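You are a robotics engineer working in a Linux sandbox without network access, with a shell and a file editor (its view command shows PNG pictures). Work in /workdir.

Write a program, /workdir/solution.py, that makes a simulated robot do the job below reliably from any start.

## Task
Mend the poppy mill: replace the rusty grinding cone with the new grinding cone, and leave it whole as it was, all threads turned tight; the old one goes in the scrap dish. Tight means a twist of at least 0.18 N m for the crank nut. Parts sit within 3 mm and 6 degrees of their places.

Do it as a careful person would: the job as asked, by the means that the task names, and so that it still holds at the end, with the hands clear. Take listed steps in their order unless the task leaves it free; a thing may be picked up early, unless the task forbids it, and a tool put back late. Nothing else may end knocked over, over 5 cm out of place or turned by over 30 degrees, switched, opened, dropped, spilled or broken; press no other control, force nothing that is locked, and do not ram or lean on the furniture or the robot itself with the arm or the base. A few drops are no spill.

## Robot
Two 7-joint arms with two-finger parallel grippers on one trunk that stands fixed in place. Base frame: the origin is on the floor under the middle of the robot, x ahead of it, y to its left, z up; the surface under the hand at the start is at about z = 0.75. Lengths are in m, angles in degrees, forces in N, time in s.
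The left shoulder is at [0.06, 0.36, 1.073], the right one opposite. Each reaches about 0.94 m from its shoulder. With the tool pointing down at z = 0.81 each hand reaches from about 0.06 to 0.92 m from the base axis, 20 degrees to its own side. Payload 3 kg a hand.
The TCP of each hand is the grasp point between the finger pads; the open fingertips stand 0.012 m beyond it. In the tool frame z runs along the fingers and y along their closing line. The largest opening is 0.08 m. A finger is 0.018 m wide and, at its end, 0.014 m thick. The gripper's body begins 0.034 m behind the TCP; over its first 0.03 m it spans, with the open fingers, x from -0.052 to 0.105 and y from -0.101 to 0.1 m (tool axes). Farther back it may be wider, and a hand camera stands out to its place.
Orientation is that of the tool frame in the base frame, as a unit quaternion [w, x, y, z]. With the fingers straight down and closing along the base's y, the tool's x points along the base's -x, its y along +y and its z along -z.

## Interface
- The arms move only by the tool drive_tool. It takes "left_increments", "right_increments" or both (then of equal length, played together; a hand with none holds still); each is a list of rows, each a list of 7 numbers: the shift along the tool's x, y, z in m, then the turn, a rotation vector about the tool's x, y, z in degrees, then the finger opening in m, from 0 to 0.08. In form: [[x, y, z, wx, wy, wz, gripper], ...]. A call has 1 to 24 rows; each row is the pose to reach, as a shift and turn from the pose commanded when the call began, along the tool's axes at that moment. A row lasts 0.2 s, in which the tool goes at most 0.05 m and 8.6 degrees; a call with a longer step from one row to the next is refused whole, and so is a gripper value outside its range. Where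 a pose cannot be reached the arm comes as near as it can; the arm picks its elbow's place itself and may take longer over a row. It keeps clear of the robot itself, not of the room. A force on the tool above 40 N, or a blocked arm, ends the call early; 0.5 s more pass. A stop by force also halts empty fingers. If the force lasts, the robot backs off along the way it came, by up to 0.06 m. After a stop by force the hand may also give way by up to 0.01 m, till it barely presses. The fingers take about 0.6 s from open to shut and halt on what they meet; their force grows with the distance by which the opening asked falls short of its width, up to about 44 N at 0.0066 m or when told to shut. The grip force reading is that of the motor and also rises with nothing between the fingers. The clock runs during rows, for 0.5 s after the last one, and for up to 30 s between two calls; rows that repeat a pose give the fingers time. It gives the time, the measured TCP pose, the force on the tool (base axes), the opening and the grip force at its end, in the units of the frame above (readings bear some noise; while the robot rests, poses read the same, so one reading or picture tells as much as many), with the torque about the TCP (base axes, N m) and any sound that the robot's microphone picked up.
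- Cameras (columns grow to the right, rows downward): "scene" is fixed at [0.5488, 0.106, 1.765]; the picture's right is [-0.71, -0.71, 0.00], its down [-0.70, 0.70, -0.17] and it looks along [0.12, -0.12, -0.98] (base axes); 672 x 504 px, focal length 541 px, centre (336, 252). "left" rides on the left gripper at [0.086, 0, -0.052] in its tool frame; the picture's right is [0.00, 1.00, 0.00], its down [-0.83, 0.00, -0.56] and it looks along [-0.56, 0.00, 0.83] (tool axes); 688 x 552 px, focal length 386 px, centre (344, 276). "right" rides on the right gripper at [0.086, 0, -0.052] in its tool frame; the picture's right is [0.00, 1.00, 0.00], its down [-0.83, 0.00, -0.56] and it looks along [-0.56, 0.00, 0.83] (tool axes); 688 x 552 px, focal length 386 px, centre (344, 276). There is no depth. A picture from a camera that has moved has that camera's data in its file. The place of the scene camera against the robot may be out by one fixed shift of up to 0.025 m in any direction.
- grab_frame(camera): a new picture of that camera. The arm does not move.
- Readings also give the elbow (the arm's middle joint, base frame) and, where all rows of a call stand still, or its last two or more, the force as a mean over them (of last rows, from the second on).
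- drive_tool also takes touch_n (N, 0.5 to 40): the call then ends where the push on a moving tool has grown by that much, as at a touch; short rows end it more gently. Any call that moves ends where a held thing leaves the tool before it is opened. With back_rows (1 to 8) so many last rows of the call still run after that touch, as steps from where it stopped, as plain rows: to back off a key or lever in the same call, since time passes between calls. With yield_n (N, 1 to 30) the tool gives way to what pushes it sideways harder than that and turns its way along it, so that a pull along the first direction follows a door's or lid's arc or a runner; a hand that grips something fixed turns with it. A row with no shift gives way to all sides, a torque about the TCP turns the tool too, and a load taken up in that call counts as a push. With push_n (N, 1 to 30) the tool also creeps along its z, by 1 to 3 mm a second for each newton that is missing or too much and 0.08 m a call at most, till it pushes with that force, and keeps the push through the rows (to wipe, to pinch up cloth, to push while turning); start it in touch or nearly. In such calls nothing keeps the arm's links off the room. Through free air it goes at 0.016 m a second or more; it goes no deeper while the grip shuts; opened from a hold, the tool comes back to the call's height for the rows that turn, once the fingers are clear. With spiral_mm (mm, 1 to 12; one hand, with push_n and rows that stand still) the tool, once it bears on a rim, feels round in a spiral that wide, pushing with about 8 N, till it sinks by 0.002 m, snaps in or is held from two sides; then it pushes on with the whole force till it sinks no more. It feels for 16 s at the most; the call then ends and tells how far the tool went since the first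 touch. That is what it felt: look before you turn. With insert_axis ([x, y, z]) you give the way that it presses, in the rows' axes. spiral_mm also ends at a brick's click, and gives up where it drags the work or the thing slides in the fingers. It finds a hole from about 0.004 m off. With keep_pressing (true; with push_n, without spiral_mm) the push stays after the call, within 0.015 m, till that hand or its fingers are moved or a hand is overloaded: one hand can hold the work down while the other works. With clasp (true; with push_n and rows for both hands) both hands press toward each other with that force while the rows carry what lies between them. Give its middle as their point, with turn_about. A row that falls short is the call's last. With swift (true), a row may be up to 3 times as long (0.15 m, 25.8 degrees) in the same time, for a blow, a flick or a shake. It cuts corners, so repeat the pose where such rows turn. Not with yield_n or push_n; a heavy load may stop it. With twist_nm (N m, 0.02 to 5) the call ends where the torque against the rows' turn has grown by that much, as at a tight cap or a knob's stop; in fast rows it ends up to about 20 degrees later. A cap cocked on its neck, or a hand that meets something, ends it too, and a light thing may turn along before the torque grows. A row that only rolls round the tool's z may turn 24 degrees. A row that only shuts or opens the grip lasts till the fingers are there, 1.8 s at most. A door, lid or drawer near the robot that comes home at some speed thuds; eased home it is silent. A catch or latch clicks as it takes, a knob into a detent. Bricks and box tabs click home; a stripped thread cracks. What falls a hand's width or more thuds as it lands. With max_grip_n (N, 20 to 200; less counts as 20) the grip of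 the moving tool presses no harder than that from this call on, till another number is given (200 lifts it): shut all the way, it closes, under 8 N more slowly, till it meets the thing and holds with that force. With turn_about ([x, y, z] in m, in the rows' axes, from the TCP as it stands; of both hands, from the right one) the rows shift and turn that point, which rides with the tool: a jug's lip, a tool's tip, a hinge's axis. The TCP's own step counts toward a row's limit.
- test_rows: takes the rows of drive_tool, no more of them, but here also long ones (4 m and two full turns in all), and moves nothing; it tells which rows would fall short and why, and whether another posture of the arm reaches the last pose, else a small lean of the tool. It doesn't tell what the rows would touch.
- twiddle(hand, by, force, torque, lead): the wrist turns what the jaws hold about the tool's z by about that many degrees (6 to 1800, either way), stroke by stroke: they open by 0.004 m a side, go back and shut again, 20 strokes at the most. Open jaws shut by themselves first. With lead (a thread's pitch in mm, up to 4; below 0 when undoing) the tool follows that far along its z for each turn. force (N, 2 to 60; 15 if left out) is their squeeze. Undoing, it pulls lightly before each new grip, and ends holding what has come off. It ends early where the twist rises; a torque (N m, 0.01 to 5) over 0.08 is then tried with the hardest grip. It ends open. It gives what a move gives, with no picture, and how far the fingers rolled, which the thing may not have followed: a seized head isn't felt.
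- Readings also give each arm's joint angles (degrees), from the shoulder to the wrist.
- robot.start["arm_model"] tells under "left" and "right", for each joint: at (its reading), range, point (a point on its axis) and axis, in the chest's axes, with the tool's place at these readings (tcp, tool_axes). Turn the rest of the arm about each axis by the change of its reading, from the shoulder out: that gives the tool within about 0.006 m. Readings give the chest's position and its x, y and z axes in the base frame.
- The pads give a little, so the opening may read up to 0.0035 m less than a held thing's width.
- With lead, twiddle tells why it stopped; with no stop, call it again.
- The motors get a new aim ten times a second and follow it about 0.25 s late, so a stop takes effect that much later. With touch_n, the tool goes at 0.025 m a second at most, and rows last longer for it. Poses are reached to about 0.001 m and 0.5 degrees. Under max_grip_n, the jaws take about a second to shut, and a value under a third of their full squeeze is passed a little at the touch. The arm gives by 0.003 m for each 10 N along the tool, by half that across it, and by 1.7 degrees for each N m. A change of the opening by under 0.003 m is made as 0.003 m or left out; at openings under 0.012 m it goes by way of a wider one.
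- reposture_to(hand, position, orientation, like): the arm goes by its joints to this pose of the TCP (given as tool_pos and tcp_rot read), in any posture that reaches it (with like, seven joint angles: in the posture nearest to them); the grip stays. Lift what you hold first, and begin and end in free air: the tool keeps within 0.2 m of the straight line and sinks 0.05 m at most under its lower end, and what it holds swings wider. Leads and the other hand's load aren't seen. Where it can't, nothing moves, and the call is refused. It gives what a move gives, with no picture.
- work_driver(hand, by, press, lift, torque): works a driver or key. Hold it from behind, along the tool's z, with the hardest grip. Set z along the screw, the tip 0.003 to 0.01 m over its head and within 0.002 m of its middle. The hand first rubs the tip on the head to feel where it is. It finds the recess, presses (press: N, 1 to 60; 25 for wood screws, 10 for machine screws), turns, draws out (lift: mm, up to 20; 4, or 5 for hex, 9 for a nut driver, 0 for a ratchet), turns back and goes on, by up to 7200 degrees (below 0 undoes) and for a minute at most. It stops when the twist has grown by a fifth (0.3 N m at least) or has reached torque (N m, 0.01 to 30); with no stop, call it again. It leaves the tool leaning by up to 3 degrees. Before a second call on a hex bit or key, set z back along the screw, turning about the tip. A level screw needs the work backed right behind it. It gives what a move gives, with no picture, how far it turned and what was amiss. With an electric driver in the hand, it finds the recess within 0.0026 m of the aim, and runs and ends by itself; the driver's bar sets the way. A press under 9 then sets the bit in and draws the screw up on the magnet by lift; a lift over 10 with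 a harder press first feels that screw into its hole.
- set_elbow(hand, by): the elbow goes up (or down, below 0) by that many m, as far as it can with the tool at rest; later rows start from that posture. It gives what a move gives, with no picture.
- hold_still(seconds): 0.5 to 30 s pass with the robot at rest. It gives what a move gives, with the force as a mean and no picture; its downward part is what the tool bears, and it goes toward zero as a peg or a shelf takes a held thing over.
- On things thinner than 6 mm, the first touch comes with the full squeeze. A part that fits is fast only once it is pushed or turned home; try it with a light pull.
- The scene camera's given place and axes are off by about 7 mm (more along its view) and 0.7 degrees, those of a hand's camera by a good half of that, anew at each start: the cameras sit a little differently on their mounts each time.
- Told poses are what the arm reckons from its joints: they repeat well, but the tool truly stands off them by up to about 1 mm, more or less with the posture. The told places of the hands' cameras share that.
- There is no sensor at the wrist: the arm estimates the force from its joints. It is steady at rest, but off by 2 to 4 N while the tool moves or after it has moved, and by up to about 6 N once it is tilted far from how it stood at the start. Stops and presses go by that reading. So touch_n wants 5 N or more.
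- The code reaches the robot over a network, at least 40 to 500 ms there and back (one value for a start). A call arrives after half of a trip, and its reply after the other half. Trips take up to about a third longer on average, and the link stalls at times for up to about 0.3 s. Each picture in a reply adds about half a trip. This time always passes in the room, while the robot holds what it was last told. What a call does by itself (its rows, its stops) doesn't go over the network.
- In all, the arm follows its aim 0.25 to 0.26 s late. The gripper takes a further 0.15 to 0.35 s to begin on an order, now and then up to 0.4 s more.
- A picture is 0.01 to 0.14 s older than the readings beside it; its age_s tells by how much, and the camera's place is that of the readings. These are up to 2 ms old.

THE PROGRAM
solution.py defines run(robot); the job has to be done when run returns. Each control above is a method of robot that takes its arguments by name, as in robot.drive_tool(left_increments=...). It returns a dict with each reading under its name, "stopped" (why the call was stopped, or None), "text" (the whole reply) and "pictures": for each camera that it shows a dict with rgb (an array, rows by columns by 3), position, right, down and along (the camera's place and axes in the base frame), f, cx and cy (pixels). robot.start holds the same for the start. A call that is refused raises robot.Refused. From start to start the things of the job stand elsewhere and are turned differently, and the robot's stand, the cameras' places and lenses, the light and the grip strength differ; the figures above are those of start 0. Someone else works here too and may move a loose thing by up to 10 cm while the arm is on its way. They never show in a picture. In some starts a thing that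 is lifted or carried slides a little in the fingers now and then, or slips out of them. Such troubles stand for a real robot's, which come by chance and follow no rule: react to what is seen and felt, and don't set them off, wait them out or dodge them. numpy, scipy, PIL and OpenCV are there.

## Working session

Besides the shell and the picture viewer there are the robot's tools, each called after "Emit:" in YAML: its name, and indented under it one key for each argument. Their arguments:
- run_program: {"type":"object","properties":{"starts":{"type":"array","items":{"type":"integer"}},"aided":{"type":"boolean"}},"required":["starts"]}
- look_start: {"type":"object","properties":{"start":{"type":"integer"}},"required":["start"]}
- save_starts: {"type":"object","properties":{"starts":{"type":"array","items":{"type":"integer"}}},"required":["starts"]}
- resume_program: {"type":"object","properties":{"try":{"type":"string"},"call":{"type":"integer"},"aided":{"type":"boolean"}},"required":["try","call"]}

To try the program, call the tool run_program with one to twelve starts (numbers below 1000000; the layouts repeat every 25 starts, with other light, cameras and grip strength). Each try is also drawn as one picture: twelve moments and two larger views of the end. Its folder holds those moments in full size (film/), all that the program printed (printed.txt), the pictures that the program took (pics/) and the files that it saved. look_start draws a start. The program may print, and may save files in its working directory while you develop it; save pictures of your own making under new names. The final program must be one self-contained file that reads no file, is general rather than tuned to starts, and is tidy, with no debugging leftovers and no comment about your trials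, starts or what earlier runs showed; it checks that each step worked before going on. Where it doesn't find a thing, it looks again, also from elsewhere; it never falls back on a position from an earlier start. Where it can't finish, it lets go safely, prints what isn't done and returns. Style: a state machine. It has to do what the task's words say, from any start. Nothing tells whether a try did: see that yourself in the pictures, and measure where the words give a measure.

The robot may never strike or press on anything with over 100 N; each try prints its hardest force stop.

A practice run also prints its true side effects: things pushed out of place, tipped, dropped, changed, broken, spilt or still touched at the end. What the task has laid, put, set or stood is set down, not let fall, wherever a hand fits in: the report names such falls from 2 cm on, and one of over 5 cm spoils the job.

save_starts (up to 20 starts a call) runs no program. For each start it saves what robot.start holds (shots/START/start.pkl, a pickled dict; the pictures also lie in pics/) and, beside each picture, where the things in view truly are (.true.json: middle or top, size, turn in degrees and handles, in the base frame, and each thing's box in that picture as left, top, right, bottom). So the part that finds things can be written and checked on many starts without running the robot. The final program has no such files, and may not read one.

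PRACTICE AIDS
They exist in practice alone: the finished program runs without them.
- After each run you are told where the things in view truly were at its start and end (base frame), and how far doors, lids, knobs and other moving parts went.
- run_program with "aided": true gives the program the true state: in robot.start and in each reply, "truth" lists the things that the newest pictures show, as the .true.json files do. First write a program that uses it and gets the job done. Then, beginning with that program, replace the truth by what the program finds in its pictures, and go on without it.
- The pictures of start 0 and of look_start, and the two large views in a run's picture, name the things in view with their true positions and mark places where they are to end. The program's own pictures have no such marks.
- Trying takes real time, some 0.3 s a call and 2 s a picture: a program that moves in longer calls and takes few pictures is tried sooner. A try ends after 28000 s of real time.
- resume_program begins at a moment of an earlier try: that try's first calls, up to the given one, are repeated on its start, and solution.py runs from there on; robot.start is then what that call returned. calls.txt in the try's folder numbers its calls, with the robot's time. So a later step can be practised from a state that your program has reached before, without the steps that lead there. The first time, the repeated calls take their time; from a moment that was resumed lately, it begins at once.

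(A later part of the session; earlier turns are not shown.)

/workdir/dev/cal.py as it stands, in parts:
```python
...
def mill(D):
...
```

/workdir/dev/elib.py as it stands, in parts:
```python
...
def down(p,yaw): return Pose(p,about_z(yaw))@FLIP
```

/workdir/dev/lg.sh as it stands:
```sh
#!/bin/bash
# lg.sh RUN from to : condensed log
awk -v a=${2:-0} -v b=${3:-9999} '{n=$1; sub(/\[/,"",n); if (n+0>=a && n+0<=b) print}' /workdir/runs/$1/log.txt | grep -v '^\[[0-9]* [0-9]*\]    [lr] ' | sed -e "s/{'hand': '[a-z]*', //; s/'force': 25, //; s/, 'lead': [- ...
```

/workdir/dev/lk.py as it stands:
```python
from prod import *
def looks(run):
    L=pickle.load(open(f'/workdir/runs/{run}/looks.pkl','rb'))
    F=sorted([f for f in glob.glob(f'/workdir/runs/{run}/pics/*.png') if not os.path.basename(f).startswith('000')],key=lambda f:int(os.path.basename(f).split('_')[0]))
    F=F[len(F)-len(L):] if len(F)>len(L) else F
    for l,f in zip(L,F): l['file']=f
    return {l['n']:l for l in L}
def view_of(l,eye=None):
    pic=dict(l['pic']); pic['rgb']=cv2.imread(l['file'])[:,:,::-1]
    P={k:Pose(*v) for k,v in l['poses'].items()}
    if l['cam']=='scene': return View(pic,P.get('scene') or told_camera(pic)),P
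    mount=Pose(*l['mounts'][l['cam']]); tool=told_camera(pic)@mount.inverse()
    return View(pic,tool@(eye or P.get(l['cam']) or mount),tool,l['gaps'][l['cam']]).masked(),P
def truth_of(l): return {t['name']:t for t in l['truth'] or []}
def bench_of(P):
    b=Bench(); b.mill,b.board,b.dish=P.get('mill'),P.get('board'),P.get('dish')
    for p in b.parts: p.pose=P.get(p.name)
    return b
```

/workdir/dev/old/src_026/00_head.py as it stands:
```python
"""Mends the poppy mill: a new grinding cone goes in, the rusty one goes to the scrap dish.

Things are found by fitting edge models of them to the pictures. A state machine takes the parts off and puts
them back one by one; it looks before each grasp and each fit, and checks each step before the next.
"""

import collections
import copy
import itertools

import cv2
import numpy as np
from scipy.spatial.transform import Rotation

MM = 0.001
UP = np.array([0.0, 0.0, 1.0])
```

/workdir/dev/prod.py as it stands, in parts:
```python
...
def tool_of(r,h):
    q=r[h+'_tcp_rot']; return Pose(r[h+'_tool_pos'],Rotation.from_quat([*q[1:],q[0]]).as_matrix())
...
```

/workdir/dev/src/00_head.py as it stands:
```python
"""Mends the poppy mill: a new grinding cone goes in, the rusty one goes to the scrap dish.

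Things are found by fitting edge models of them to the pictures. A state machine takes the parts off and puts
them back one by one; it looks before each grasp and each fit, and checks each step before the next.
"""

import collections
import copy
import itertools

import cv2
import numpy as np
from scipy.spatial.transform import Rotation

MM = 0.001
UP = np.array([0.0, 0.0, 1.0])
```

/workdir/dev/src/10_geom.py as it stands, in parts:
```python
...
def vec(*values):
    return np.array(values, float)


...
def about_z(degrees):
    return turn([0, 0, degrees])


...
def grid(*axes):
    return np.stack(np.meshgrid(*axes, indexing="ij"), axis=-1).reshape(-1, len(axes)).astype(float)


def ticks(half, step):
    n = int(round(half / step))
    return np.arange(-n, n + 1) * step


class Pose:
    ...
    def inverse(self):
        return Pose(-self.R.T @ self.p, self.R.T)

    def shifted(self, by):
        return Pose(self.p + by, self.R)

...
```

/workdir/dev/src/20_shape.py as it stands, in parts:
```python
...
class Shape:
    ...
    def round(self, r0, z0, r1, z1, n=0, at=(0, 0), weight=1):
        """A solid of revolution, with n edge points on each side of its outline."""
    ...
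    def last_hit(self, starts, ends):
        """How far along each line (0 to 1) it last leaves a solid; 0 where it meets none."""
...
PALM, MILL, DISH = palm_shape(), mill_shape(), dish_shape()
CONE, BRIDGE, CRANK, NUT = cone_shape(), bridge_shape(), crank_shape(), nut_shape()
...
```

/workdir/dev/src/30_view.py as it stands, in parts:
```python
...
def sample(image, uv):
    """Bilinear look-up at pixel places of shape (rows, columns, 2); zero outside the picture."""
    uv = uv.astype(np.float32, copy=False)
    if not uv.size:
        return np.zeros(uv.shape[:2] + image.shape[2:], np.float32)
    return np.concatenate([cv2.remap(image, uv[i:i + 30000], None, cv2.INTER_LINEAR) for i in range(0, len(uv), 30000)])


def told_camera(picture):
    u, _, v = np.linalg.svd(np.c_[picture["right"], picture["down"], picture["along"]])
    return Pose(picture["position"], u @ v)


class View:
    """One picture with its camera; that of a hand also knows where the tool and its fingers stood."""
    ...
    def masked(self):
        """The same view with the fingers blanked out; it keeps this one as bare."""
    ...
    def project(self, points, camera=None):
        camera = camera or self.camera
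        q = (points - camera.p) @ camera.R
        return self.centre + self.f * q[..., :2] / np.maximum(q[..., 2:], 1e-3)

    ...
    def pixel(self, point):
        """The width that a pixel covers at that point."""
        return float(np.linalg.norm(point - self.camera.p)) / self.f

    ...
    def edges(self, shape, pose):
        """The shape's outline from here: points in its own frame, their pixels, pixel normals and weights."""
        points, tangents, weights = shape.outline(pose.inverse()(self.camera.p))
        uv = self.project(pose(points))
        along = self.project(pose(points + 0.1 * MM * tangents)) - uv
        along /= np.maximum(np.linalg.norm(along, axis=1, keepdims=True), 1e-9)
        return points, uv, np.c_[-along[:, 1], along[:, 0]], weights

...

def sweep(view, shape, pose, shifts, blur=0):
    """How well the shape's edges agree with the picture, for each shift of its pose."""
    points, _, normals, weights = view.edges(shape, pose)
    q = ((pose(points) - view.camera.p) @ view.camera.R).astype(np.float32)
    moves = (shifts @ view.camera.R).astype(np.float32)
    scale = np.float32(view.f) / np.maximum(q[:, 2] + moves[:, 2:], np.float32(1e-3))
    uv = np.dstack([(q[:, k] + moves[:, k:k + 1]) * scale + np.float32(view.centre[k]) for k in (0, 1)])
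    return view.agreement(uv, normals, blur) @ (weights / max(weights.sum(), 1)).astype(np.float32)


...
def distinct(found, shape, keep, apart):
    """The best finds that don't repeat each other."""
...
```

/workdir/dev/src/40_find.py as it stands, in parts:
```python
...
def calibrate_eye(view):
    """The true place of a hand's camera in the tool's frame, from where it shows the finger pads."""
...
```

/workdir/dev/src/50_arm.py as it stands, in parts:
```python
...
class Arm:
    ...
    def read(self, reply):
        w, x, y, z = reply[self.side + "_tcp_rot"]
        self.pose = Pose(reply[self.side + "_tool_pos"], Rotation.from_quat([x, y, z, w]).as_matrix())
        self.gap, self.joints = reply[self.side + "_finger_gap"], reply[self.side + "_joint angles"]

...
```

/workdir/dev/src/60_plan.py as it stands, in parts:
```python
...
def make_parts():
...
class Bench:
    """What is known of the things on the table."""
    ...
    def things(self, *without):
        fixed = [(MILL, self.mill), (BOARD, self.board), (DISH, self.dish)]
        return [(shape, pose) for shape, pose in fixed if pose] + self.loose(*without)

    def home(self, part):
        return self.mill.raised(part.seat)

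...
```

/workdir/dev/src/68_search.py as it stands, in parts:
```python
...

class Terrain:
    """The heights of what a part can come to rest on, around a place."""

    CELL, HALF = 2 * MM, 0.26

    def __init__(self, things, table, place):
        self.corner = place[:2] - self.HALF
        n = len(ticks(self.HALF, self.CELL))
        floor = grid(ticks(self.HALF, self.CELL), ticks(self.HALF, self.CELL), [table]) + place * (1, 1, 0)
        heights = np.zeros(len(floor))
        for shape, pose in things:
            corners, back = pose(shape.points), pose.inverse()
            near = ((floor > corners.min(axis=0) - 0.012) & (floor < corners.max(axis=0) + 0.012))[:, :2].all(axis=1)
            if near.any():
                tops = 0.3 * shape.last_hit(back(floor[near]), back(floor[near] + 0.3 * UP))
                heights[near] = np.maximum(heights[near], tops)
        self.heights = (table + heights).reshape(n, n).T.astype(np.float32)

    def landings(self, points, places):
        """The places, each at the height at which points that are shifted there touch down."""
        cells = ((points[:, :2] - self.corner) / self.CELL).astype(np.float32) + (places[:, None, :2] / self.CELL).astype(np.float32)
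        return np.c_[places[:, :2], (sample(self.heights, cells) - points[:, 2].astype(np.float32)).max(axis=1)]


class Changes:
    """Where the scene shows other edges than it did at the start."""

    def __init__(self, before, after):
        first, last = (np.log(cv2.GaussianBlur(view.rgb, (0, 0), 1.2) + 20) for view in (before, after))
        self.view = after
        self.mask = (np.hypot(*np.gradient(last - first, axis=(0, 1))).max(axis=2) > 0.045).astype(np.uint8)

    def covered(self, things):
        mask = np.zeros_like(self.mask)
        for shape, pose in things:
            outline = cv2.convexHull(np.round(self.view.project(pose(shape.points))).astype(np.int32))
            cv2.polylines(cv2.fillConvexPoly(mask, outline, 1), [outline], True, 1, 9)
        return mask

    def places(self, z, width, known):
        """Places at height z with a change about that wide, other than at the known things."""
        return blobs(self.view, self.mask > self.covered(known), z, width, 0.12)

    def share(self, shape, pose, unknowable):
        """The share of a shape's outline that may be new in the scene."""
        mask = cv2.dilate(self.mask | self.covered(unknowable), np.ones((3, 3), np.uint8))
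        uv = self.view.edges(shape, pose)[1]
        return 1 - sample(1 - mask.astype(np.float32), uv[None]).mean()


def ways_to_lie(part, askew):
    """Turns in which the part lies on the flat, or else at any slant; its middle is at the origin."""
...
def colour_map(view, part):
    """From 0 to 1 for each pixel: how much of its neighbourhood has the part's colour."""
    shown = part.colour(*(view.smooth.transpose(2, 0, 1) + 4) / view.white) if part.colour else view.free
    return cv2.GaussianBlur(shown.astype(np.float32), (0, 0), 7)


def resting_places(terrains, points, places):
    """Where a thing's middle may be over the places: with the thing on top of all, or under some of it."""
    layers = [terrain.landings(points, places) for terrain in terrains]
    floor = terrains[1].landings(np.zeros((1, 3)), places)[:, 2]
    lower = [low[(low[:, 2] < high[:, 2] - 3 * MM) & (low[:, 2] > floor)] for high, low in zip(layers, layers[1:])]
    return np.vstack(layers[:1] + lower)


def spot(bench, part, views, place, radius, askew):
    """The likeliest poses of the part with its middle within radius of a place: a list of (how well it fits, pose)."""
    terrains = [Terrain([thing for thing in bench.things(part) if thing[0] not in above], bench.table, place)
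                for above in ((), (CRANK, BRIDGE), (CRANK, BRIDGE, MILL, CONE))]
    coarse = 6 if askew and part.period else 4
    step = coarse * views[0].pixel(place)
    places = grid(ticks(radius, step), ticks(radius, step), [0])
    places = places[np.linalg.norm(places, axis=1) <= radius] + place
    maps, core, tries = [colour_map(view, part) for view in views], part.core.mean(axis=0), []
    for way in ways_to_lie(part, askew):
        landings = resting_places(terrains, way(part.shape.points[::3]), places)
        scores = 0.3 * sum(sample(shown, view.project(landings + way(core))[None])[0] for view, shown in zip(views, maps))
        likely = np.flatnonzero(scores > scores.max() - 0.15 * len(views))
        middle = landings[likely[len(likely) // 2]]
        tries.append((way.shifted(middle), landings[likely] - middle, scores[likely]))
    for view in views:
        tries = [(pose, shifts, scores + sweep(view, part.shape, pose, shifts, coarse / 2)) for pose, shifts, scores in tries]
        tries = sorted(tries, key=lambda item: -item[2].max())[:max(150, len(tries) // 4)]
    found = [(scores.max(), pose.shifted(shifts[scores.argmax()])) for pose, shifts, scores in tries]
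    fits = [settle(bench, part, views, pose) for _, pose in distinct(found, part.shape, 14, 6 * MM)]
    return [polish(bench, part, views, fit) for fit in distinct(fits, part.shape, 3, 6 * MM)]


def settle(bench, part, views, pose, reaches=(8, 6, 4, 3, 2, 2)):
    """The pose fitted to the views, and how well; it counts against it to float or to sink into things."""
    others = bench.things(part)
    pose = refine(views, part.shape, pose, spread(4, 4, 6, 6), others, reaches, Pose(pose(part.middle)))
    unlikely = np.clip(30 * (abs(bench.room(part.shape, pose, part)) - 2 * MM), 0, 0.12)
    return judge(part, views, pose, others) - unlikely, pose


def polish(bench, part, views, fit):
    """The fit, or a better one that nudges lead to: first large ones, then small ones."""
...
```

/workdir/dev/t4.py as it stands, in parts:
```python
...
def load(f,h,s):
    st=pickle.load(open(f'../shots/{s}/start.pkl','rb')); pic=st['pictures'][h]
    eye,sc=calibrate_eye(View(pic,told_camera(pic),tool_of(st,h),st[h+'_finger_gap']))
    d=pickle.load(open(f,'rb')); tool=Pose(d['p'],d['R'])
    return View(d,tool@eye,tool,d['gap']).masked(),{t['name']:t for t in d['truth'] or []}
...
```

```bash
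cd /workdir; ls runs | tail -40 | tr '\n' ' '; echo; ls -la runs/030_start130; cat runs/030_start130/printed.txt; dev/lg.sh 030_start130 0 9999 230 | tail -50; tail -5 runs/030_start130/calls.txt | cut -c1-300
```

```text
021_start1 022_start0 023_start0 024_start8 025_start1 025_start11 025_start15 025_start16 025_start17 025_start18 025_start22 025_start23 025_start24 025_start3 025_start8 025_start9 026_start11 026_start25 026_start27 026_start29 026_start31 026_start32 026_start35 026_start37 026_start38 026_start39 026_start44 026_start45 030_start107 030_start111 030_start114 030_start116 030_start118 030_start122 030_start130 030_start134 030_start143 030_start145 030_start149 030_start27 
total 1612
drwxr-xr-x   4 agent agent    4096 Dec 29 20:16 .
drwxr-xr-x 105 agent agent    4096 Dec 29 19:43 ..
-rw-r--r--   1 agent agent    2069 Jan  1  1970 calls.txt
drwxr-xr-x   2 agent agent    4096 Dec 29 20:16 film
-rw-r--r--   1 agent agent 1506350 Jan  1  1970 film.png
-rw-r--r--   1 agent agent   13795 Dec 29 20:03 log.txt
drwxr-xr-x   2 agent agent    4096 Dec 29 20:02 pics
-rw-r--r--   1 agent agent      86 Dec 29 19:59 printed.txt
-rw-r--r--   1 agent agent  100648 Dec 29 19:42 solution.py
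BLIND
The crank nut slipped out of the fingers.
The crank slipped out of the fingers.
[6 9] fit_mill q0.85 [769.2 -84.9 759.1] y-90.8 t0.0 (0.4s)
[6 9] STATE measure None
[9 17] fit_mill q0.92 [765. -79.5 762.9] y-90.1 t0.0 (0.4s)
[15 28] measure_mill [765.1 -79.9 762.5] y-90.4 t0.0 was [765. -79.5 762.9] y-90.1 t0.0 eye moved [-0.2 0.5 -0. ] true [0.765, -0.08, 0.832] (0.4s)
[15 28] fit_mill q0.00 [ 725.6 -119.4 762.5] y-90.4 t0.0 (0.3s)
[15 28] STATE take_stock None
[17 32] find_board [797.6 -82.7 762.5] y-90.3 t0.0 (0.1s)
[17 32] fit_dish q0.08 [ 670.7 -367.4 762.1] y-15.4 t0.0 true [0.71, 0.125, 0.771] (0.0s)
[17 32] fit_dish q1.00 [713.4 123.4 764.1] y0.5 t0.0 true [0.71, 0.125, 0.771] (0.0s)
[17 32] STATE unscrew crank nut
[20 106] TW 'by': -1800, 'torque': 1.0 -> [765.1 -78.8 909.7] f[1.1 0.2 1. ] gap40.5 gf0.0 q7 -196.5 ['fingers rolled: -930.0', 'strokes: 6']
[21 170] TW 'by': -1800, 'torque': 1.0 -> [764.9 -79.5 913. ] f[-0.3 0.1 0. ] gap40.5 gf0.0 q7 -187.9 ['fingers rolled: -710.0', 'strokes: 5']
[22 231] TW 'by': -1800, 'torque': 1.0 -> [765.4 -79.8 921.4] f[-0.3 1.2 0.2] gap25.5 gf24.1 q7 -187.9 ['fingers rolled: -720.0', 'strokes: 5', 'stopped: it has come off its thread and is still held']
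[23 233] STATE lift crank nut
[25 234] measure_hold crank nut q0.82 was [-0.5 -0.1 14. ] now [ 3.1 0.1 16.3] t2.7 [768.1 -78.5 912.9] y-90.4 t3.5 ERR [2.7 1.1 2.9] true [765. -80. 918.] y110.0 t1 (0.1s)
[25 234] STATE park crank nut
[27 241] STATE after_slip crank nut
[28 242] MISHAP The crank nut slipped out of the fingers.
[28 242] STATE search crank nut
[31 246] follow_mill q0.00 [765.1 -79.9 762.5] y-90.4 t0.0 was [765.1 -79.9 762.5] y-90.4 t0.0 true None (0.0s)
[31 246] STATE seek_mill crank nut
[41 266] follow_mill q0.18 [ 646.4 -198.2 762.5] y-120.5 t0.0 was [ 646.6 -198.4 762.5] y-120.4 t0.0 true [0.765, -0.08, 0.832] (0.1s)
[41 266] likely_places [644.6 -83.2]r60 [765.1 -79.9]r90 [625.1 -79.9]r100 [ 625.1 -219.9]r100 [625.1 60.1]r100 [485.1 -79.9]r100 last [644.7 -83.6 915.5] true [662. -79. 770.] y-32.0 t0 (0.0s)
[41 266] STATE search_at crank nut [644.6 -83.2 924.5]
[48 281] spot crank nut askew=False q0.87 [662.7 -79.4 763.8] y-141.7 t2.5 | q0.87 [662.1 -79.5 763.9] y0.1 t1.2 ERR [ 0.3 -0.3 1.8] true [662. -79. 770.] y-32.0 t0 (3.4s)
[48 281] spot crank nut askew=True q0.88 [662.9 -79.6 763.8] y154.4 t3.7 | q0.88 [662.3 -79.9 763.8] y103.0 t2.8 ERR [ 0.4 -0.4 1.8] true [662. -79. 770.] y-32.0 t0 (4.5s)
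[48 281] STATE search_at crank nut [765.1 -79.9 762.5]
[57 308] spindle crank nut q0.31 [765.2 -79.8 888.7] y-90.4 t0.0 ERR [103.2 -0.8 126.7] true [662. -79. 770.] y-32.0 t0
[57 308] spot crank nut askew=False q0.47 [785. -51.8 867.2] y46.4 t50.4 | q0.45 [785.3 -48.7 867.2] y74.2 t49.5 ERR [126.1 32.5 102.3] true [662. -79. 770.] y-32.0 t0 (9.3s)
[57 308] spot crank nut askew=True q0.46 [783.7 -51.9 868.6] y40.0 t49.5 | q0.46 [785.3 -53.4 868.9] y57.2 t51.4 ERR [126. 31.3 103.8] true [662. -79. 770.] y-32.0 t0 (9.4s)
[57 308] STATE pick crank
[57 308] plan crank right h0 lean0 askew0 open+20 at [0. 0. 7.]
[59 331] spindle crank q0.88 [764.9 -79.6 876.3] y-90.5 t0.7 ERR [-0.4 0.8 -0.2] true [ 765. -122. 897.] y-90.0 t0
[59 331] plan crank right h0 lean1 askew0 open+20 at [ 0. -0. 7.]
[62 338] STATE lift crank
[64 341] measure_hold crank q0.90 was [ 0.2 0.1 14.2] now [ 0.8 -0. 13.5] t0.4 [764.7 -80.9 915.2] y-90.5 t0.3 ERR [-0.7 -0.4 1. ] true [ 765. -122. 935.] y-90.0 t0 (0.2s)
[64 341] STATE park crank
[66 345] STATE after_slip crank
[67 347] MISHAP The crank slipped out of the fingers.
[67 347] STATE search crank
[70 352] follow_mill q0.00 [765.1 -79.9 762.5] y-90.4 t0.0 was [765.1 -79.9 762.5] y-90.4 t0.0 true None (0.1s)
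[70 352] STATE seek_mill crank
[80 371] follow_mill q0.17 [ 646.5 -198.3 762.5] y-120.4 t0.0 was [ 646.6 -198.4 762.5] y-120.4 t0.0 true [0.765, -0.08, 0.832] (0.1s)
[80 371] likely_places [574.8 -19.9]r60 [765.1 -79.9]r90 [625.1 -79.9]r100 [625.1 60.1]r100 [485.1 -79.9]r100 [485.1 60.1]r100 last [575.4 21. 775.7] true [576. 18. 771.] y-90.0 t0 (0.0s)
[80 371] STATE search_at crank [574.8 -19.9 787.9]
[87 386] spot crank askew=False q0.93 [576.1 58.7 751.6] y-90.0 t1.1 | q0.93 [576.4 58.8 751.7] y-90.3 t0.6 ERR [-0.2 -0.6 1.8] true [576. 18. 771.] y-90.0 t0 (11.7s)
[87 386] spot crank askew=True q0.93 [576.4 58.8 751.6] y-90.1 t1.2 | q0.93 [576.2 58.7 751.2] y-89.9 t1.3 ERR [-0.1 -0.5 1.8] true [576. 18. 771.] y-90.0 t0 (23.6s)
[87 386] STATE search_at crank [765.1 -79.9 762.5]
[96 435] spindle crank q0.09 [765.2 -79.8 874.6] y85.6 t0.2 ERR [192.3 -56.5 124.6] true [576. 18. 771.] y-90.0 t0
[96 435] spot crank askew=False q0.56 [ 763.7 -147.3 863.7] y89.3 t4.4 | q0.55 [ 764.5 -146.2 864.2] y91.6 t5.2 ERR [ 189.4 -122.8 111.5] true [576. 18. 771.] y-90.0 t0 (85.6s)
92 429.7 s drive_tool
93 431.2 s drive_tool
94 431.5 s grab_frame
95 435.1 s drive_tool
96 435.4 s grab_frame
```

```bash
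cd /workdir; ls -la --time-style=full-iso runs/030_start130/pics | tail -5; ls -la --time-style=full-iso runs/030_start130/film | tail -3; stat -c '%n %y %z' runs/030_start130/* | cut -c1-140; for d in runs/030_*; do echo $d $(stat -c '%y' $d/log.txt | cut -c12-19) $(stat -c '%z' $d/film.png | cut -c12-19); done; free -m; nproc; cat /sys/fs/cgroup/memory.max /sys/fs/cgroup/memory.events /sys/fs/cgroup/memory.peak 2>/dev/null; ls runs | grep -v "^0[0-2][0-6]\|^0[01]" | head -3; grep -h "spot" runs/0{2,3}*/log.txt | grep -o "([0-9.]*s)$" | tr -d '(s)' | sort -n | tail -12 | tr '\n' ' '
```

```text
-rw-r--r-- 1 agent agent 489138 1970-01-01 00:00:00.000000000 +0000 106_right.png
-rw-r--r-- 1 agent agent    202 1970-01-01 00:00:00.000000000 +0000 109_right.json
-rw-r--r-- 1 agent agent 485699 1970-01-01 00:00:00.000000000 +0000 109_right.png
-rw-r--r-- 1 agent agent    203 1970-01-01 00:00:00.000000000 +0000 111_right.json
-rw-r--r-- 1 agent agent 479705 1970-01-01 00:00:00.000000000 +0000 111_right.png
-rw-r--r-- 1 agent agent 286643 1970-01-01 00:00:00.000000000 +0000 09_352s.png
-rw-r--r-- 1 agent agent 268913 1970-01-01 00:00:00.000000000 +0000 10_377s.png
-rw-r--r-- 1 agent agent 290783 1970-01-01 00:00:00.000000000 +0000 11_436s.png
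runs/030_start130/calls.txt 1970-01-01 00:00:00.000000000 +0000 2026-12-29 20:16:25.733513812 +0000
runs/030_start130/film 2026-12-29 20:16:25.733513812 +0000 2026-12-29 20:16:25.733513812 +0000
runs/030_start130/film.png 1970-01-01 00:00:00.000000000 +0000 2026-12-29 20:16:25.729513812 +0000
runs/030_start130/log.txt 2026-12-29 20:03:48.021547840 +0000 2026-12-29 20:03:48.021547840 +0000
runs/030_start130/pics 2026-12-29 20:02:33.144967379 +0000 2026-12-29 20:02:33.144967379 +0000
runs/030_start130/printed.txt 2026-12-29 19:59:34.840141890 +0000 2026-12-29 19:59:34.840141890 +0000
runs/030_start130/solution.py 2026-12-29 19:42:42.992641469 +0000 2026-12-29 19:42:42.992641469 +0000
runs/030_start107 20:18:55 20:19:20
runs/030_start111 20:18:40 20:19:04
runs/030_start114 20:27:16 20:27:42
runs/030_start116 20:18:54 20:19:19
runs/030_start118 20:18:56 20:19:23
runs/030_start122 20:19:06 20:19:34
runs/030_start130 20:03:48 20:16:25
runs/030_start134 20:25:27 20:25:50
runs/030_start143 20:27:32 20:27:56
runs/030_start145 20:25:31 20:25:50
runs/030_start149 20:18:46 20:19:10
runs/030_start27 20:35:50 20:36:12
               total        used        free      shared  buff/cache   available
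Mem:            3984         355        3641          13         213        3629
Swap:              0           0           0
2
030_start107
030_start111
030_start114
69.5 70.2 82.2 84.9 85.6 86.6 96.7 103.5 127.7 137.9 145.0 176.4 
```

```bash
cd /workdir/dev; dmesg 2>&1 | tail -5; ls ../runs/030_start130/pics | grep png | tail -6 | tr '\n' ' '; cat ../runs/030_start130/pics/111_right.json; echo; cat t9.py; grep -h "spot" ../runs/0{2,3}*/log.txt | sed -E 's/^\[[0-9 ]*\] *spot (.*) askew=(True|False).*\(([0-9.]*)s\)$/\1 \2 \3/' | awk '{k=$0; sub(/ [0-9.]*$/,"",k); t=$NF; n[k]++; s[k]+=t; if(t>m[k])m[k]=t} END{for(k in n) print k, n[k], s[k]/n[k], m[k]}' | sort
```

```text
bash: line 209: dmesg: command not found
099_right.png 101_right.png 104_right.png 106_right.png 109_right.png 111_right.png {"position": [0.8654, -0.0406, 1.0441], "right": [0.3707, -0.9288, -0.0005], "down": [-0.7675, -0.3066, 0.563], "along": [-0.5231, -0.2083, -0.8265], "f": 386.4, "cx": 344.0, "cy": 276.0, "age_s": 0.043}
from ds import *
S=samples(); ks=[int(a) for a in sys.argv[2:]] if len(sys.argv)>2 else [k for k in range(len(S)) if k%2==int(sys.argv[1])]
for k in ks:
    x=S[k]; t0=time.process_time()
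    v,P=view_of(x['scene']); v0,P0=view_of(x['first']); b=bench_of(P); c=vec(*x['t']['centre']); part=[p for p in b.parts if p.name==x['part']][0]; part.pose=None
    v0.camera=v.camera
    ch=Changes(v0,v); views=[view_of(l)[0] for l in x['hands']]; views=[views[1],views[0],views[2]]
    known=b.loose()+[(MILL,b.mill)]
    width={'crank':.09,'bearing bridge':.11}.get(x['part'],.04)
    pl=ch.places(b.mill.p[2],width,known); rad=.055 if part.period else .03
    if span(c,b.mill.p)<.07: place=b.mill.p+UP*.09; rad=.075
    else:
        place=min(pl,key=lambda p:span(p,c)) if pl else c
        if span(place,c)>rad: print(k,'NO BLOB',span(place,c)); place=c+vec(.01,.01,0)
        place=vec(*place[:2],b.ground(place))
    others=b.things(part); out=[]
    for askew in (False,True):
        fits=[(q,ch.share(part.shape,p,[(MILL,b.mill)]),p) for q,p in spot(b,part,views,place,rad,askew)]
        fits.sort(key=lambda f:-f[0])
        def sh(f):
            q,s,p=f; return f"q{q:.2f} s{s:.2f} e{np.linalg.norm(p(vec(*CENTRE[part.name])*MM)-c)*1e3:.0f} t{p.tilt:.0f}"
        wrong=[f for f in fits if np.linalg.norm(f[2](vec(*CENTRE[part.name])*MM)-c)>.006 or min(abs(f[2].tilt-x['t']['tilt']),abs(180-f[2].tilt-x['t']['tilt']) if part.period==180 else 999)>10]
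        out.append(sh(fits[0])+(' / wrong '+sh(wrong[0]) if wrong else '')+f' {time.process_time()-t0:.0f}s')
        if fits[0][0]>CERTAIN: break
    p=fits[0][2]; cols=[vw.colour(p(part.core),others) for vw in views]
    print(k,x['part'][:7],'T',x['t']['tilt'],' || '.join(out),[None if cl is None else tuple(int(a) for a in (cl+4)/vw.white*100) for cl,vw in zip(cols,views)] if part.colour else '',flush=True)
bearing bridge False 7 9.77143 17.9
bearing bridge True 1 11.5 11.5
crank False 74 25.8811 85.6
crank True 65 51.5769 176.4
crank nut False 3 5.1 9.3
crank nut True 2 6.95 9.4
new grinding cone False 25 4.792 8.5
new grinding cone True 17 7.10588 12.9
rusty grinding cone False 5 7.2 8.5
rusty grinding cone True 5 7.66 9.6
```

```bash
cd /workdir/dev; cat ds.py; cat > t19.py <<'E'
from prod import *
import resource
st=pickle.load(open('../shots/130/start.pkl','rb')); tool0=tool_of(st,'right'); p0=st['pictures']['right']
mount=tool0.inverse()@told_camera(p0); eye,_=calibrate_eye(View(p0,told_camera(p0),tool0,st['right_finger_gap']))
views=[]
for n in('104','106','109','111'):
    pic=json.load(open(f'../runs/030_start130/pics/{n}_right.json')); pic['rgb']=cv2.imread(f'../runs/030_start130/pics/{n}_right.png')[:,:,::-1]
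    tool=told_camera(pic)@mount.inverse(); views.append(View(pic,tool@eye,tool,.05).masked())
b=Bench(); b.mill=Pose((.7651,-.0799,.7625),about_z(-90.4)); b.board=b.mill.shifted(vec(.03,0,0)); b.dish=b.mill.shifted(vec(-.055,.205,0))
for p in(b.bridge,b.rusty): p.pose=b.home(p)
b.nut.pose=Pose((.662,-.079,.762)); b.new.pose=Pose((.645,-.118,.762))
for askew in (False,True):
    t=time.process_time(); f=spot(b,b.crank,views,b.mill.p+UP*.09,.09,askew)
    print(askew,len(ways_to_lie(b.crank,askew)),[round(q,2) for q,_ in f],f'{time.process_time()-t:.0f}s',resource.getrusage(0).ru_maxrss//1024,'MB',flush=True)
E
timeout 560 python t19.py
```

```text
from lk import *
NAMES={'crank nut':'crank nut','crank':'mill crank','bearing bridge':'bearing bridge','rusty grinding cone':'rusty grinding cone','new grinding cone':'grinding cone'}
CENTRE={'crank nut':(0,0,8),'crank':(41.4,0,21),'bearing bridge':(0,0,4.5),'rusty grinding cone':(0,0,22),'new grinding cone':(0,0,22)}
def samples():
    out=[]
    for s in (0,1,2,3,4,5,6,7,9,10,11,12):
        L=list(looks(f'014_start{s}').values())
        for i,l in enumerate(L):
            if l['cam']=='scene' and l['state']=='dropped' and i+3<len(L) and all(x['state']=='dropped' and x['cam']!='scene' for x in L[i+1:i+4]):
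                ts=[truth_of(x).get(NAMES[l['part']]) for x in L[i+1:i+4]]; ts=[t for t in ts if t]
                if len(ts)>=2 and truth_of(l): out.append(dict(s=s,part=l['part'],first=L[0],scene=l,hands=L[i+1:i+4],t=ts[-1]))
    return out
if __name__=='__main__':
    S=samples(); ims=[]
    for k,x in sorted(enumerate(S),key=lambda e:e[1]['part']):
        v,P=view_of(x['hands'][1]); c=v.project(vec(*x['t']['centre'])); r=130 if x['part'] in('crank','bearing bridge') else 75
        im=cv2.getRectSubPix(cv2.imread(x['hands'][1]['file']),(2*r,2*r),tuple(map(float,c))); im=cv2.resize(im,(220,220),interpolation=cv2.INTER_AREA if r>110 else cv2.INTER_CUBIC)
        cv2.putText(im,f"{k} s{x['s']} t{x['t']['tilt']}",(2,12),0,0.45,(0,255,0),1); ims.append(im)
    print(len(S)); sheet(ims,8)
False 1084 [np.float64(0.35), np.float64(0.53), np.float64(0.33)] 94s 541 MB
True 5580 [np.float64(0.32), np.float64(0.23), np.float64(0.21)] 197s 914 MB
```

```bash
cd /workdir/dev; sed -i 's/^for askew in (False,True):/import cProfile,pstats\nfor askew in [bool(int(a)) for a in sys.argv[1:]]:/; s/t=time.process_time(); f=spot(b,b.crank,views,b.mill.p+UP\*.09,.09,askew)/t=time.process_time(); pr=cProfile.Profile(); f=pr.runcall(spot,b,b.crank,views,b.mill.p+UP*.09,.09,askew); pstats.Stats(pr).sort_stats("cumtime").print_stats(14)/' t19.py; (timeout 500 python t19.py 0 > /tmp/a.txt & timeout 500 python t19.py 1 > /tmp/b.txt; wait; cat /tmp/a.txt /tmp/b.txt | grep -v "^$" | cut -c1-130); python - <<'E'
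import sys; sys.path.insert(0,'/workdir/dev')
from prod import *
print(len(CRANK.points),len(BRIDGE.points),cv2.getNumThreads())
E
```

```text
         4392470 function calls (4365376 primitive calls) in 105.424 seconds
   Ordered by: cumulative time
   List reduced from 203 to 14 due to restriction <14>
   ncalls  tottime  percall  cumtime  percall filename:lineno(function)
        1    0.460    0.460  105.424  105.424 /workdir/dev/src/68_search.py:85(spot)
     1655   21.588    0.013   69.982    0.042 /workdir/dev/src/30_view.py:111(sweep)
     2143    8.896    0.004   38.926    0.018 /workdir/dev/src/30_view.py:83(agreement)
    22261    4.522    0.000   35.883    0.002 /workdir/dev/src/30_view.py:5(sample)
    22261   31.244    0.001   31.244    0.001 {remap}
     1084    0.170    0.000   16.903    0.016 /workdir/dev/src/68_search.py:77(resting_places)
     4336   10.420    0.002   16.704    0.004 /workdir/dev/src/68_search.py:23(landings)
      122    0.006    0.000   15.839    0.130 /workdir/dev/src/68_search.py:108(settle)
51306/24212    0.041    0.000   14.314    0.001 {built-in method builtins.max}
        3    0.000    0.000   14.310    4.770 /workdir/dev/src/68_search.py:116(polish)
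      117    0.000    0.000   14.298    0.122 /workdir/dev/src/68_search.py:125(<genexpr>)
      122    0.003    0.000   13.176    0.108 /workdir/dev/src/30_view.py:169(refine)
      122    0.365    0.003   13.171    0.108 /workdir/dev/src/30_view.py:133(adjust)
    29343    5.239    0.000    8.002    0.000 /workdir/dev/src/20_shape.py:66(last_hit)
False 1084 [np.float64(0.35), np.float64(0.53), np.float64(0.33)] 115s 539 MB
         9299084 function calls (9277424 primitive calls) in 165.906 seconds
   Ordered by: cumulative time
   List reduced from 203 to 14 due to restriction <14>
   ncalls  tottime  percall  cumtime  percall filename:lineno(function)
        1    1.275    1.275  165.906  165.906 /workdir/dev/src/68_search.py:85(spot)
     7473   24.566    0.003   89.407    0.012 /workdir/dev/src/30_view.py:111(sweep)
     5580    0.918    0.000   61.729    0.011 /workdir/dev/src/68_search.py:77(resting_places)
    61700    6.265    0.000   61.566    0.001 /workdir/dev/src/30_view.py:5(sample)
    22320   34.453    0.002   60.597    0.003 /workdir/dev/src/68_search.py:23(landings)
    61700   55.049    0.001   55.049    0.001 {remap}
     7865   10.777    0.001   49.322    0.006 /workdir/dev/src/30_view.py:83(agreement)
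     9929    0.267    0.000   10.800    0.001 /workdir/dev/src/30_view.py:64(edges)
     9929    2.073    0.000    9.378    0.001 /workdir/dev/src/20_shape.py:78(outline)
     7613    0.180    0.000    7.287    0.001 {built-in method builtins.sum}
    27900    0.906    0.000    6.871    0.000 /workdir/dev/src/68_search.py:96(<genexpr>)
       98    0.002    0.000    5.324    0.054 /workdir/dev/src/68_search.py:108(settle)
    29881    3.278    0.000    4.859    0.000 /workdir/dev/src/20_shape.py:66(last_hit)
True 5580 [np.float64(0.32), np.float64(0.23), np.float64(0.21)] 208s 885 MB
174 184 2
```

```bash
cd /workdir/dev; cat t14.py; (timeout 570 python t9.py 0 > /tmp/old0.txt 2>&1 & timeout 570 python t9.py 1 > /tmp/old1.txt 2>&1; wait; cat /tmp/old0.txt /tmp/old1.txt | sort -n | cut -c1-110)
```

```text
from lk import *
from ds import CENTRE,NAMES
# t14.py run n_first_view nviews part x y radius
run,n0,nv,name=sys.argv[1],int(sys.argv[2]),int(sys.argv[3]),sys.argv[4]
L=looks(run); ns=[n for n in L if n>=n0][:nv]; vs=[view_of(L[n]) for n in ns]; views=[v for v,_ in vs]; b=bench_of(vs[0][1]); part=getattr(b,name); part.pose=None
t=[truth_of(L[n]).get(NAMES[part.name]) for n in ns]; t=[x for x in t if x][0]; c=vec(*t['centre'])
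place=vec(float(sys.argv[5]),float(sys.argv[6]),0); place[2]=b.ground(place)+.09*(span(place,b.mill.p)<.02); rad=float(sys.argv[7])
for askew in (False,True):
    t0=time.process_time(); fits=sorted(spot(b,part,views,place,rad,askew),key=lambda f:-f[0])
    print(askew,[f"q{q:.2f} e{np.linalg.norm(p(vec(*CENTRE[part.name])*MM)-c)*1e3:.0f} t{p.tilt:.0f}" for q,p in fits],t['tilt'],f'{time.process_time()-t0:.0f}s')
sheet([drawv(v,[(part.shape,fits[0][1])],0.8) for v in views],2)
pickle.dump((fits[0][1].p,fits[0][1].R),open('/tmp/fit.pkl','wb'))
class R0:
    def __init__(s,n): s.start=pickle.load(open(f'../shots/{n}/start.pkl','rb'))
r=R0(0); arms=sorted([Arm(r,h) for h in('left','right')],key=lambda a:span(a.shoulder,b.mill.p)); p=part.pose=part.as_before(fits[0][1],b.mill)
for cl in (CLEARANCE,CLEARANCE-2.5*MM):
    t0=time.process_time(); plan=b.plan_grasp(part,arms,cl)
    if plan:
        a,h,tool,op=plan; print(f"{a.side[0]}h{part.handles.index(h)} l{lean_of(tool):.0f} a{angle_between(-tool.axis,p.axis):.0f} o{(op-h.width)*1e3:.0f} at",(tool.inverse()(p(h.middle)))*1e3,f'{time.process_time()-t0:.0f}s')
        a.aim=a.pose=tool; a.take(part,h); sc=view_of(list(L.values())[0])[0]; t=b.parking(a,arms[0],sc); print('park',t and (lean_of(t),(t@a.hold).tilt,t.p)); break
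    print('none')
0 crank n T 144 q0.77 s1.00 e6 t35 / wrong q0.77 s1.00 e6 t35 6s [(9, 9, 8), (7, 6, 5), (7, 7, 6)]
1 crank T 90 q0.81 s1.00 e1 t92 18s [(76, 34, 10), (76, 35, 11), (75, 34, 10)]
2 bearing T 171 q0.98 s1.00 e1 t9 / wrong q0.62 s0.23 e39 t88 8s 
3 rusty g T 0 q0.93 s1.00 e0 t0 / wrong q0.56 s0.92 e8 t111 4s [(42, 19, 10), (36, 14, 8), (39, 18, 10)]
4 new gri T 107 q0.74 s0.96 e1 t107 / wrong q0.45 s0.44 e19 t108 5s [(74, 62, 43), (65, 58, 42), (76, 59, 38)]
5 crank n T 90 q0.82 s1.00 e0 t87 / wrong q0.67 s0.93 e4 t41 6s [(16, 13, 9), (18, 15, 13), (14, 11, 9)]
6 crank T 90 q0.88 s1.00 e1 t88 18s [(47, 20, 6), (66, 30, 10), (78, 39, 13)]
7 bearing T 0 q1.00 s1.00 e1 t0 11s 
8 rusty g T 90 q0.84 s1.00 e1 t90 5s [(62, 28, 14), (37, 15, 7), (49, 21, 11)]
9 new gri T 23 q0.68 s1.00 e6 t41 / wrong q0.68 s1.00 e6 t41 7s || q0.85 s1.00 e2 t27 18s [(57, 58, 53), (65, 
10 crank T 90 q0.89 s1.00 e2 t91 15s [(70, 30, 8), (57, 23, 7), (68, 30, 8)]
11 crank n T 180 q0.84 s1.00 e1 t179 / wrong q0.60 s0.99 e3 t46 5s [(9, 8, 7), (7, 6, 5), (10, 10, 8)]
12 crank T 90 q0.82 s1.00 e1 t93 15s [(61, 27, 9), (43, 19, 6), (78, 38, 11)]
13 bearing T 173 q0.99 s1.00 e1 t6 8s 
14 rusty g T 0 q0.90 s1.00 e1 t0 / wrong q0.57 s0.90 e8 t52 5s [(44, 20, 11), (45, 22, 13), (48, 23, 13)]
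15 new gri T 0 q0.90 s1.00 e1 t0 / wrong q0.54 s1.00 e80 t49 6s [(60, 57, 44), (45, 43, 37), (61, 59, 48)]
16 crank n T 180 q0.92 s0.98 e1 t179 / wrong q0.70 s0.96 e4 t41 4s [(14, 13, 12), (16, 14, 13), (13, 12, 11)]
17 crank T 90 q0.84 s1.00 e1 t92 15s [(46, 19, 6), (56, 23, 8), (47, 20, 7)]
18 bearing T 148 q1.00 s1.00 e1 t33 / wrong q0.99 s1.00 e1 t16 9s 
19 crank n T 42 q0.98 s1.00 e2 t42 4s [(37, 36, 31), (19, 17, 14), (23, 21, 17)]
20 crank T 90 q0.85 s1.00 e1 t91 15s [(62, 26, 7), (49, 21, 6), (73, 34, 9)]
21 bearing T 0 q0.99 s1.00 e1 t0 8s 
22 rusty g T 19 q0.71 s1.00 e8 t38 / wrong q0.71 s1.00 e8 t38 4s || q0.92 s1.00 e1 t19 10s [(44, 18, 10), (28,
23 new gri T 105 q0.87 s0.97 e1 t105 / wrong q0.52 s0.83 e12 t109 4s [(66, 60, 47), (85, 62, 31), (68, 63, 52)
24 crank n T 42 q0.91 s1.00 e0 t42 / wrong q0.69 s1.00 e4 t12 3s [(19, 17, 14), (14, 10, 8), (19, 17, 14)]
25 crank T 90 q0.86 s1.00 e1 t90 15s [(74, 34, 9), (75, 34, 9), (69, 31, 10)]
26 crank n T 90 q0.82 s1.00 e0 t90 / wrong q0.60 s0.98 e6 t8 4s [(24, 19, 15), (22, 18, 15), (24, 15, 12)]
27 crank T 90 q0.82 s1.00 e2 t90 12s [(63, 27, 8), (53, 22, 8), (78, 36, 9)]
28 bearing T 0 q0.98 s1.00 e1 t1 8s 
29 new gri T 0 q0.86 s1.00 e0 t0 / wrong q0.53 s0.76 e8 t112 3s [(63, 49, 40), (56, 46, 31), (71, 55, 33)]
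30 crank n T 17 q0.92 s1.00 e2 t15 3s [(40, 37, 34), (19, 17, 16), (49, 45, 41)]
31 crank T 29 q0.61 s1.00 e19 t175 / wrong q0.61 s1.00 e19 t175 16s || q0.91 s1.00 e1 t28 / wrong q0.62 s1.00 
32 new gri T 82 q0.84 s1.00 e2 t85 / wrong q0.64 s1.00 e6 t85 8s [(65, 59, 49), (77, 72, 64), (65, 59, 51)]
33 crank n T 0 q1.00 s1.00 e1 t0 3s [(20, 17, 13), (22, 19, 15), (11, 9, 6)]
34 crank T 90 q0.86 s1.00 e1 t89 12s [(51, 21, 6), (50, 20, 6), (54, 22, 6)]
35 bearing T 4 q0.98 s1.00 e1 t5 9s 
36 crank n T 90 q0.81 s1.00 e1 t89 / wrong q0.64 s1.00 e6 t39 3s [(19, 18, 15), (27, 25, 21), (8, 9, 8)]
37 crank T 90 q0.77 s1.00 e1 t90 16s [(77, 35, 10), (71, 32, 10), (84, 42, 11)]
38 bearing T 3 q0.98 s1.00 e1 t3 9s 
39 rusty g T 39 q0.87 s1.00 e1 t37 / wrong q0.58 s1.00 e9 t108 5s [(37, 14, 7), (37, 15, 6), (40, 17, 8)]
40 new gri T 107 q0.88 s0.95 e1 t107 4s [(77, 64, 47), (80, 65, 44), (92, 77, 48)]
```

```bash
cd /workdir/dev; cp -r src old/src_030; python - <<'E'
def sub(f,a,b):
    s=open(f).read(); assert s.count(a)==1,(f,a,s.count(a)); open(f,'w').write(s.replace(a,b))
def between(f,a,b,new):
    s=open(f).read(); i=s.index(a); j=s.index(b,i); open(f,'w').write(s[:i]+new+s[j:])
f='src/68_search.py'
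between(f,'class Terrain:','class Changes:','''class Terrain:
    """What a part can come to rest on within radius of a place: the top of all things, or what lies under some."""

    def __init__(self, things, table, place, radius, step):
        self.step, self.margin = step, int(0.07 / step) + 1
        inner = ticks(radius, step)
        outer = ticks(inner[-1] + self.margin * step, step)
        self.inside = np.linalg.norm(grid(inner, inner), axis=1) <= radius
        self.places = grid(inner, inner)[self.inside] + place[:2]
        floor = grid(outer, outer, [table]) + place * (1, 1, 0)
        heights = np.full((3, len(floor)), table, np.float32)
        for shape, pose in things:
            corners, back = pose(shape.points), pose.inverse()
            near = ((floor > corners.min(axis=0) - 0.012) & (floor < corners.max(axis=0) + 0.012))[:, :2].all(axis=1)
            layers = 1 if shape in (CRANK, BRIDGE) else 2 if shape in (MILL, CONE) else 3
            for cells in np.array_split(np.flatnonzero(near), 16) if near.any() else ():
                tops = table + 0.3 * shape.last_hit(back(floor[cells]), back(floor[cells] + 0.3 * UP))
                heights[:layers, cells] = np.maximum(heights[:layers, cells], tops)
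        self.windows = sliding_window_view(heights.reshape(3, len(outer), -1), (len(inner), len(inner)), (1, 2))

    def landings(self, points):
        """Where a thing with these points round its middle may have that middle when it touches down."""
        i, j = np.round(points[:, :2] / self.step).astype(int).T + self.margin
        touching = (self.windows[:, i, j] - points[:, 2, None, None].astype(np.float32)).max(axis=1)
        layers, floor = touching.reshape(3, -1)[:, self.inside], self.windows[1, self.margin, self.margin].ravel()[self.inside]
        lower = [np.c_[self.places, low][(low < high - 3 * MM) & (low > floor)] for high, low in zip(layers, layers[1:])]
        return np.vstack([np.c_[self.places, layers[0]]] + lower)


''')
between(f,'def resting_places(','def settle(','''def spot(bench, part, views, place, radius, askew):
    """The likeliest poses of the part with its middle within radius of a place: a list of (how well it fits, pose)."""
    coarse = 6 if askew and part.period else 4
    terrain = Terrain(bench.things(part), bench.table, place, radius, max(coarse * views[0].pixel(place), 1.5 * MM))
    maps, core, tries = [colour_map(view, part) for view in views], part.core.mean(axis=0), []
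    for way in ways_to_lie(part, askew):
        landings = terrain.landings(way(part.shape.points[::3]))
        scores = 0.3 * sum(sample(shown, view.project(landings + way(core))[None])[0] for view, shown in zip(views, maps))
        likely = np.flatnonzero(scores > scores.max() - 0.15 * len(views))
        middle = landings[likely[len(likely) // 2]]
        if part.period and len(likely) > 400:
            rough = sweep(views[0], part.shape, way.shifted(middle), landings[likely] - middle, coarse / 2, 4)
            likely = likely[np.argsort(-scores[likely] - rough)[:250]]
        tries.append((way.shifted(middle), landings[likely] - middle, scores[likely]))
    for view in views:
        tries = [(pose, shifts, scores + sweep(view, part.shape, pose, shifts, coarse / 2)) for pose, shifts, scores in tries]
        tries = sorted(tries, key=lambda item: -item[2].max())[:max(150, len(tries) // 4)]
    found = [(scores.max(), pose.shifted(shifts[scores.argmax()])) for pose, shifts, scores in tries]
    fits = [settle(bench, part, views, pose) for _, pose in distinct(found, part.shape, 14, 6 * MM)]
    return [polish(bench, part, views, fit) for fit in distinct(fits, part.shape, 3, 6 * MM)]


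''')
sub('src/30_view.py','''def sweep(view, shape, pose, shifts, blur=0):
    """How well the shape's edges agree with the picture, for each shift of its pose."""
    points, _, normals, weights = view.edges(shape, pose)
''','''def sweep(view, shape, pose, shifts, blur=0, stride=1):
    """How well the shape's edges agree with the picture, for each shift of its pose."""
    points, _, normals, weights = (values[::stride] for values in view.edges(shape, pose))
''')
sub('src/00_head.py','from scipy','from numpy.lib.stride_tricks import sliding_window_view\nfrom scipy')
E
python - <<'E'
import sys; sys.path.insert(0,'/workdir/dev')
from prod import *
for p in make_parts(): print(p.name, np.linalg.norm(p.shape.points-p.middle,axis=1).max())
E
(timeout 500 python t19.py 0 > /tmp/a.txt 2>&1 & timeout 500 python t19.py 1 > /tmp/b.txt 2>&1; wait; cat /tmp/a.txt /tmp/b.txt | grep -v "^$" | cut -c1-130)
```

```text
crank nut 0.015402545244212078
crank 0.05709253739366118
bearing bridge 0.07801347713079601
rusty grinding cone 0.029218530079386264
new grinding cone 0.029218530079386264
         5425756 function calls (5396402 primitive calls) in 22.274 seconds
   Ordered by: cumulative time
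   List reduced from 225 to 14 due to restriction <14>
   ncalls  tottime  percall  cumtime  percall filename:lineno(function)
        1    0.294    0.294   22.274   22.274 /workdir/dev/src/68_search.py:82(spot)
     2739    2.395    0.001   10.643    0.004 /workdir/dev/src/30_view.py:111(sweep)
      134    0.002    0.000    7.575    0.057 /workdir/dev/src/68_search.py:104(settle)
67354/38000    0.021    0.000    6.746    0.000 {built-in method builtins.max}
        3    0.000    0.000    6.736    2.245 /workdir/dev/src/68_search.py:112(polish)
      130    0.000    0.000    6.732    0.052 /workdir/dev/src/68_search.py:121(<genexpr>)
      134    0.002    0.000    6.331    0.047 /workdir/dev/src/30_view.py:169(refine)
      134    0.175    0.001    6.327    0.047 /workdir/dev/src/30_view.py:133(adjust)
     3275    0.911    0.000    5.181    0.002 /workdir/dev/src/30_view.py:83(agreement)
    20547    0.439    0.000    5.160    0.000 /workdir/dev/src/30_view.py:5(sample)
     6203    0.114    0.000    4.961    0.001 /workdir/dev/src/30_view.py:64(edges)
    20547    4.650    0.000    4.650    0.000 {remap}
     6203    0.919    0.000    4.354    0.001 /workdir/dev/src/20_shape.py:78(outline)
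    34203    0.067    0.000    3.866    0.000 /workdir/dev/src/20_shape.py:75(hides)
False 1084 [np.float64(0.34), np.float64(0.37), np.float64(0.27)] 25s 198 MB
         13099930 function calls (13079654 primitive calls) in 42.770 seconds
   Ordered by: cumulative time
   List reduced from 225 to 14 due to restriction <14>
   ncalls  tottime  percall  cumtime  percall filename:lineno(function)
        1    0.777    0.777   42.770   42.770 /workdir/dev/src/68_search.py:82(spot)
    13053    3.854    0.000   27.653    0.002 /workdir/dev/src/30_view.py:111(sweep)
    15509    0.276    0.000   12.123    0.001 /workdir/dev/src/30_view.py:64(edges)
    13445    2.087    0.000   12.100    0.001 /workdir/dev/src/30_view.py:83(agreement)
    44025    0.831    0.000   11.599    0.000 /workdir/dev/src/30_view.py:5(sample)
    15509    2.296    0.000   10.682    0.001 /workdir/dev/src/20_shape.py:78(outline)
    44025   10.639    0.000   10.639    0.000 {remap}
       98    0.002    0.000    5.060    0.052 /workdir/dev/src/68_search.py:104(settle)
    35445    0.076    0.000    4.809    0.000 /workdir/dev/src/20_shape.py:75(hides)
    35557    3.157    0.000    4.745    0.000 /workdir/dev/src/20_shape.py:66(last_hit)
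     7309    0.090    0.000    4.700    0.001 {built-in method builtins.sum}
    27900    0.580    0.000    4.438    0.000 /workdir/dev/src/68_search.py:89(<genexpr>)
185423/165147    0.063    0.000    4.246    0.000 {built-in method builtins.max}
        3    0.000    0.000    4.191    1.397 /workdir/dev/src/68_search.py:112(polish)
True 5580 [np.float64(0.2), np.float64(0.16), np.float64(0.15)] 41s 236 MB
```

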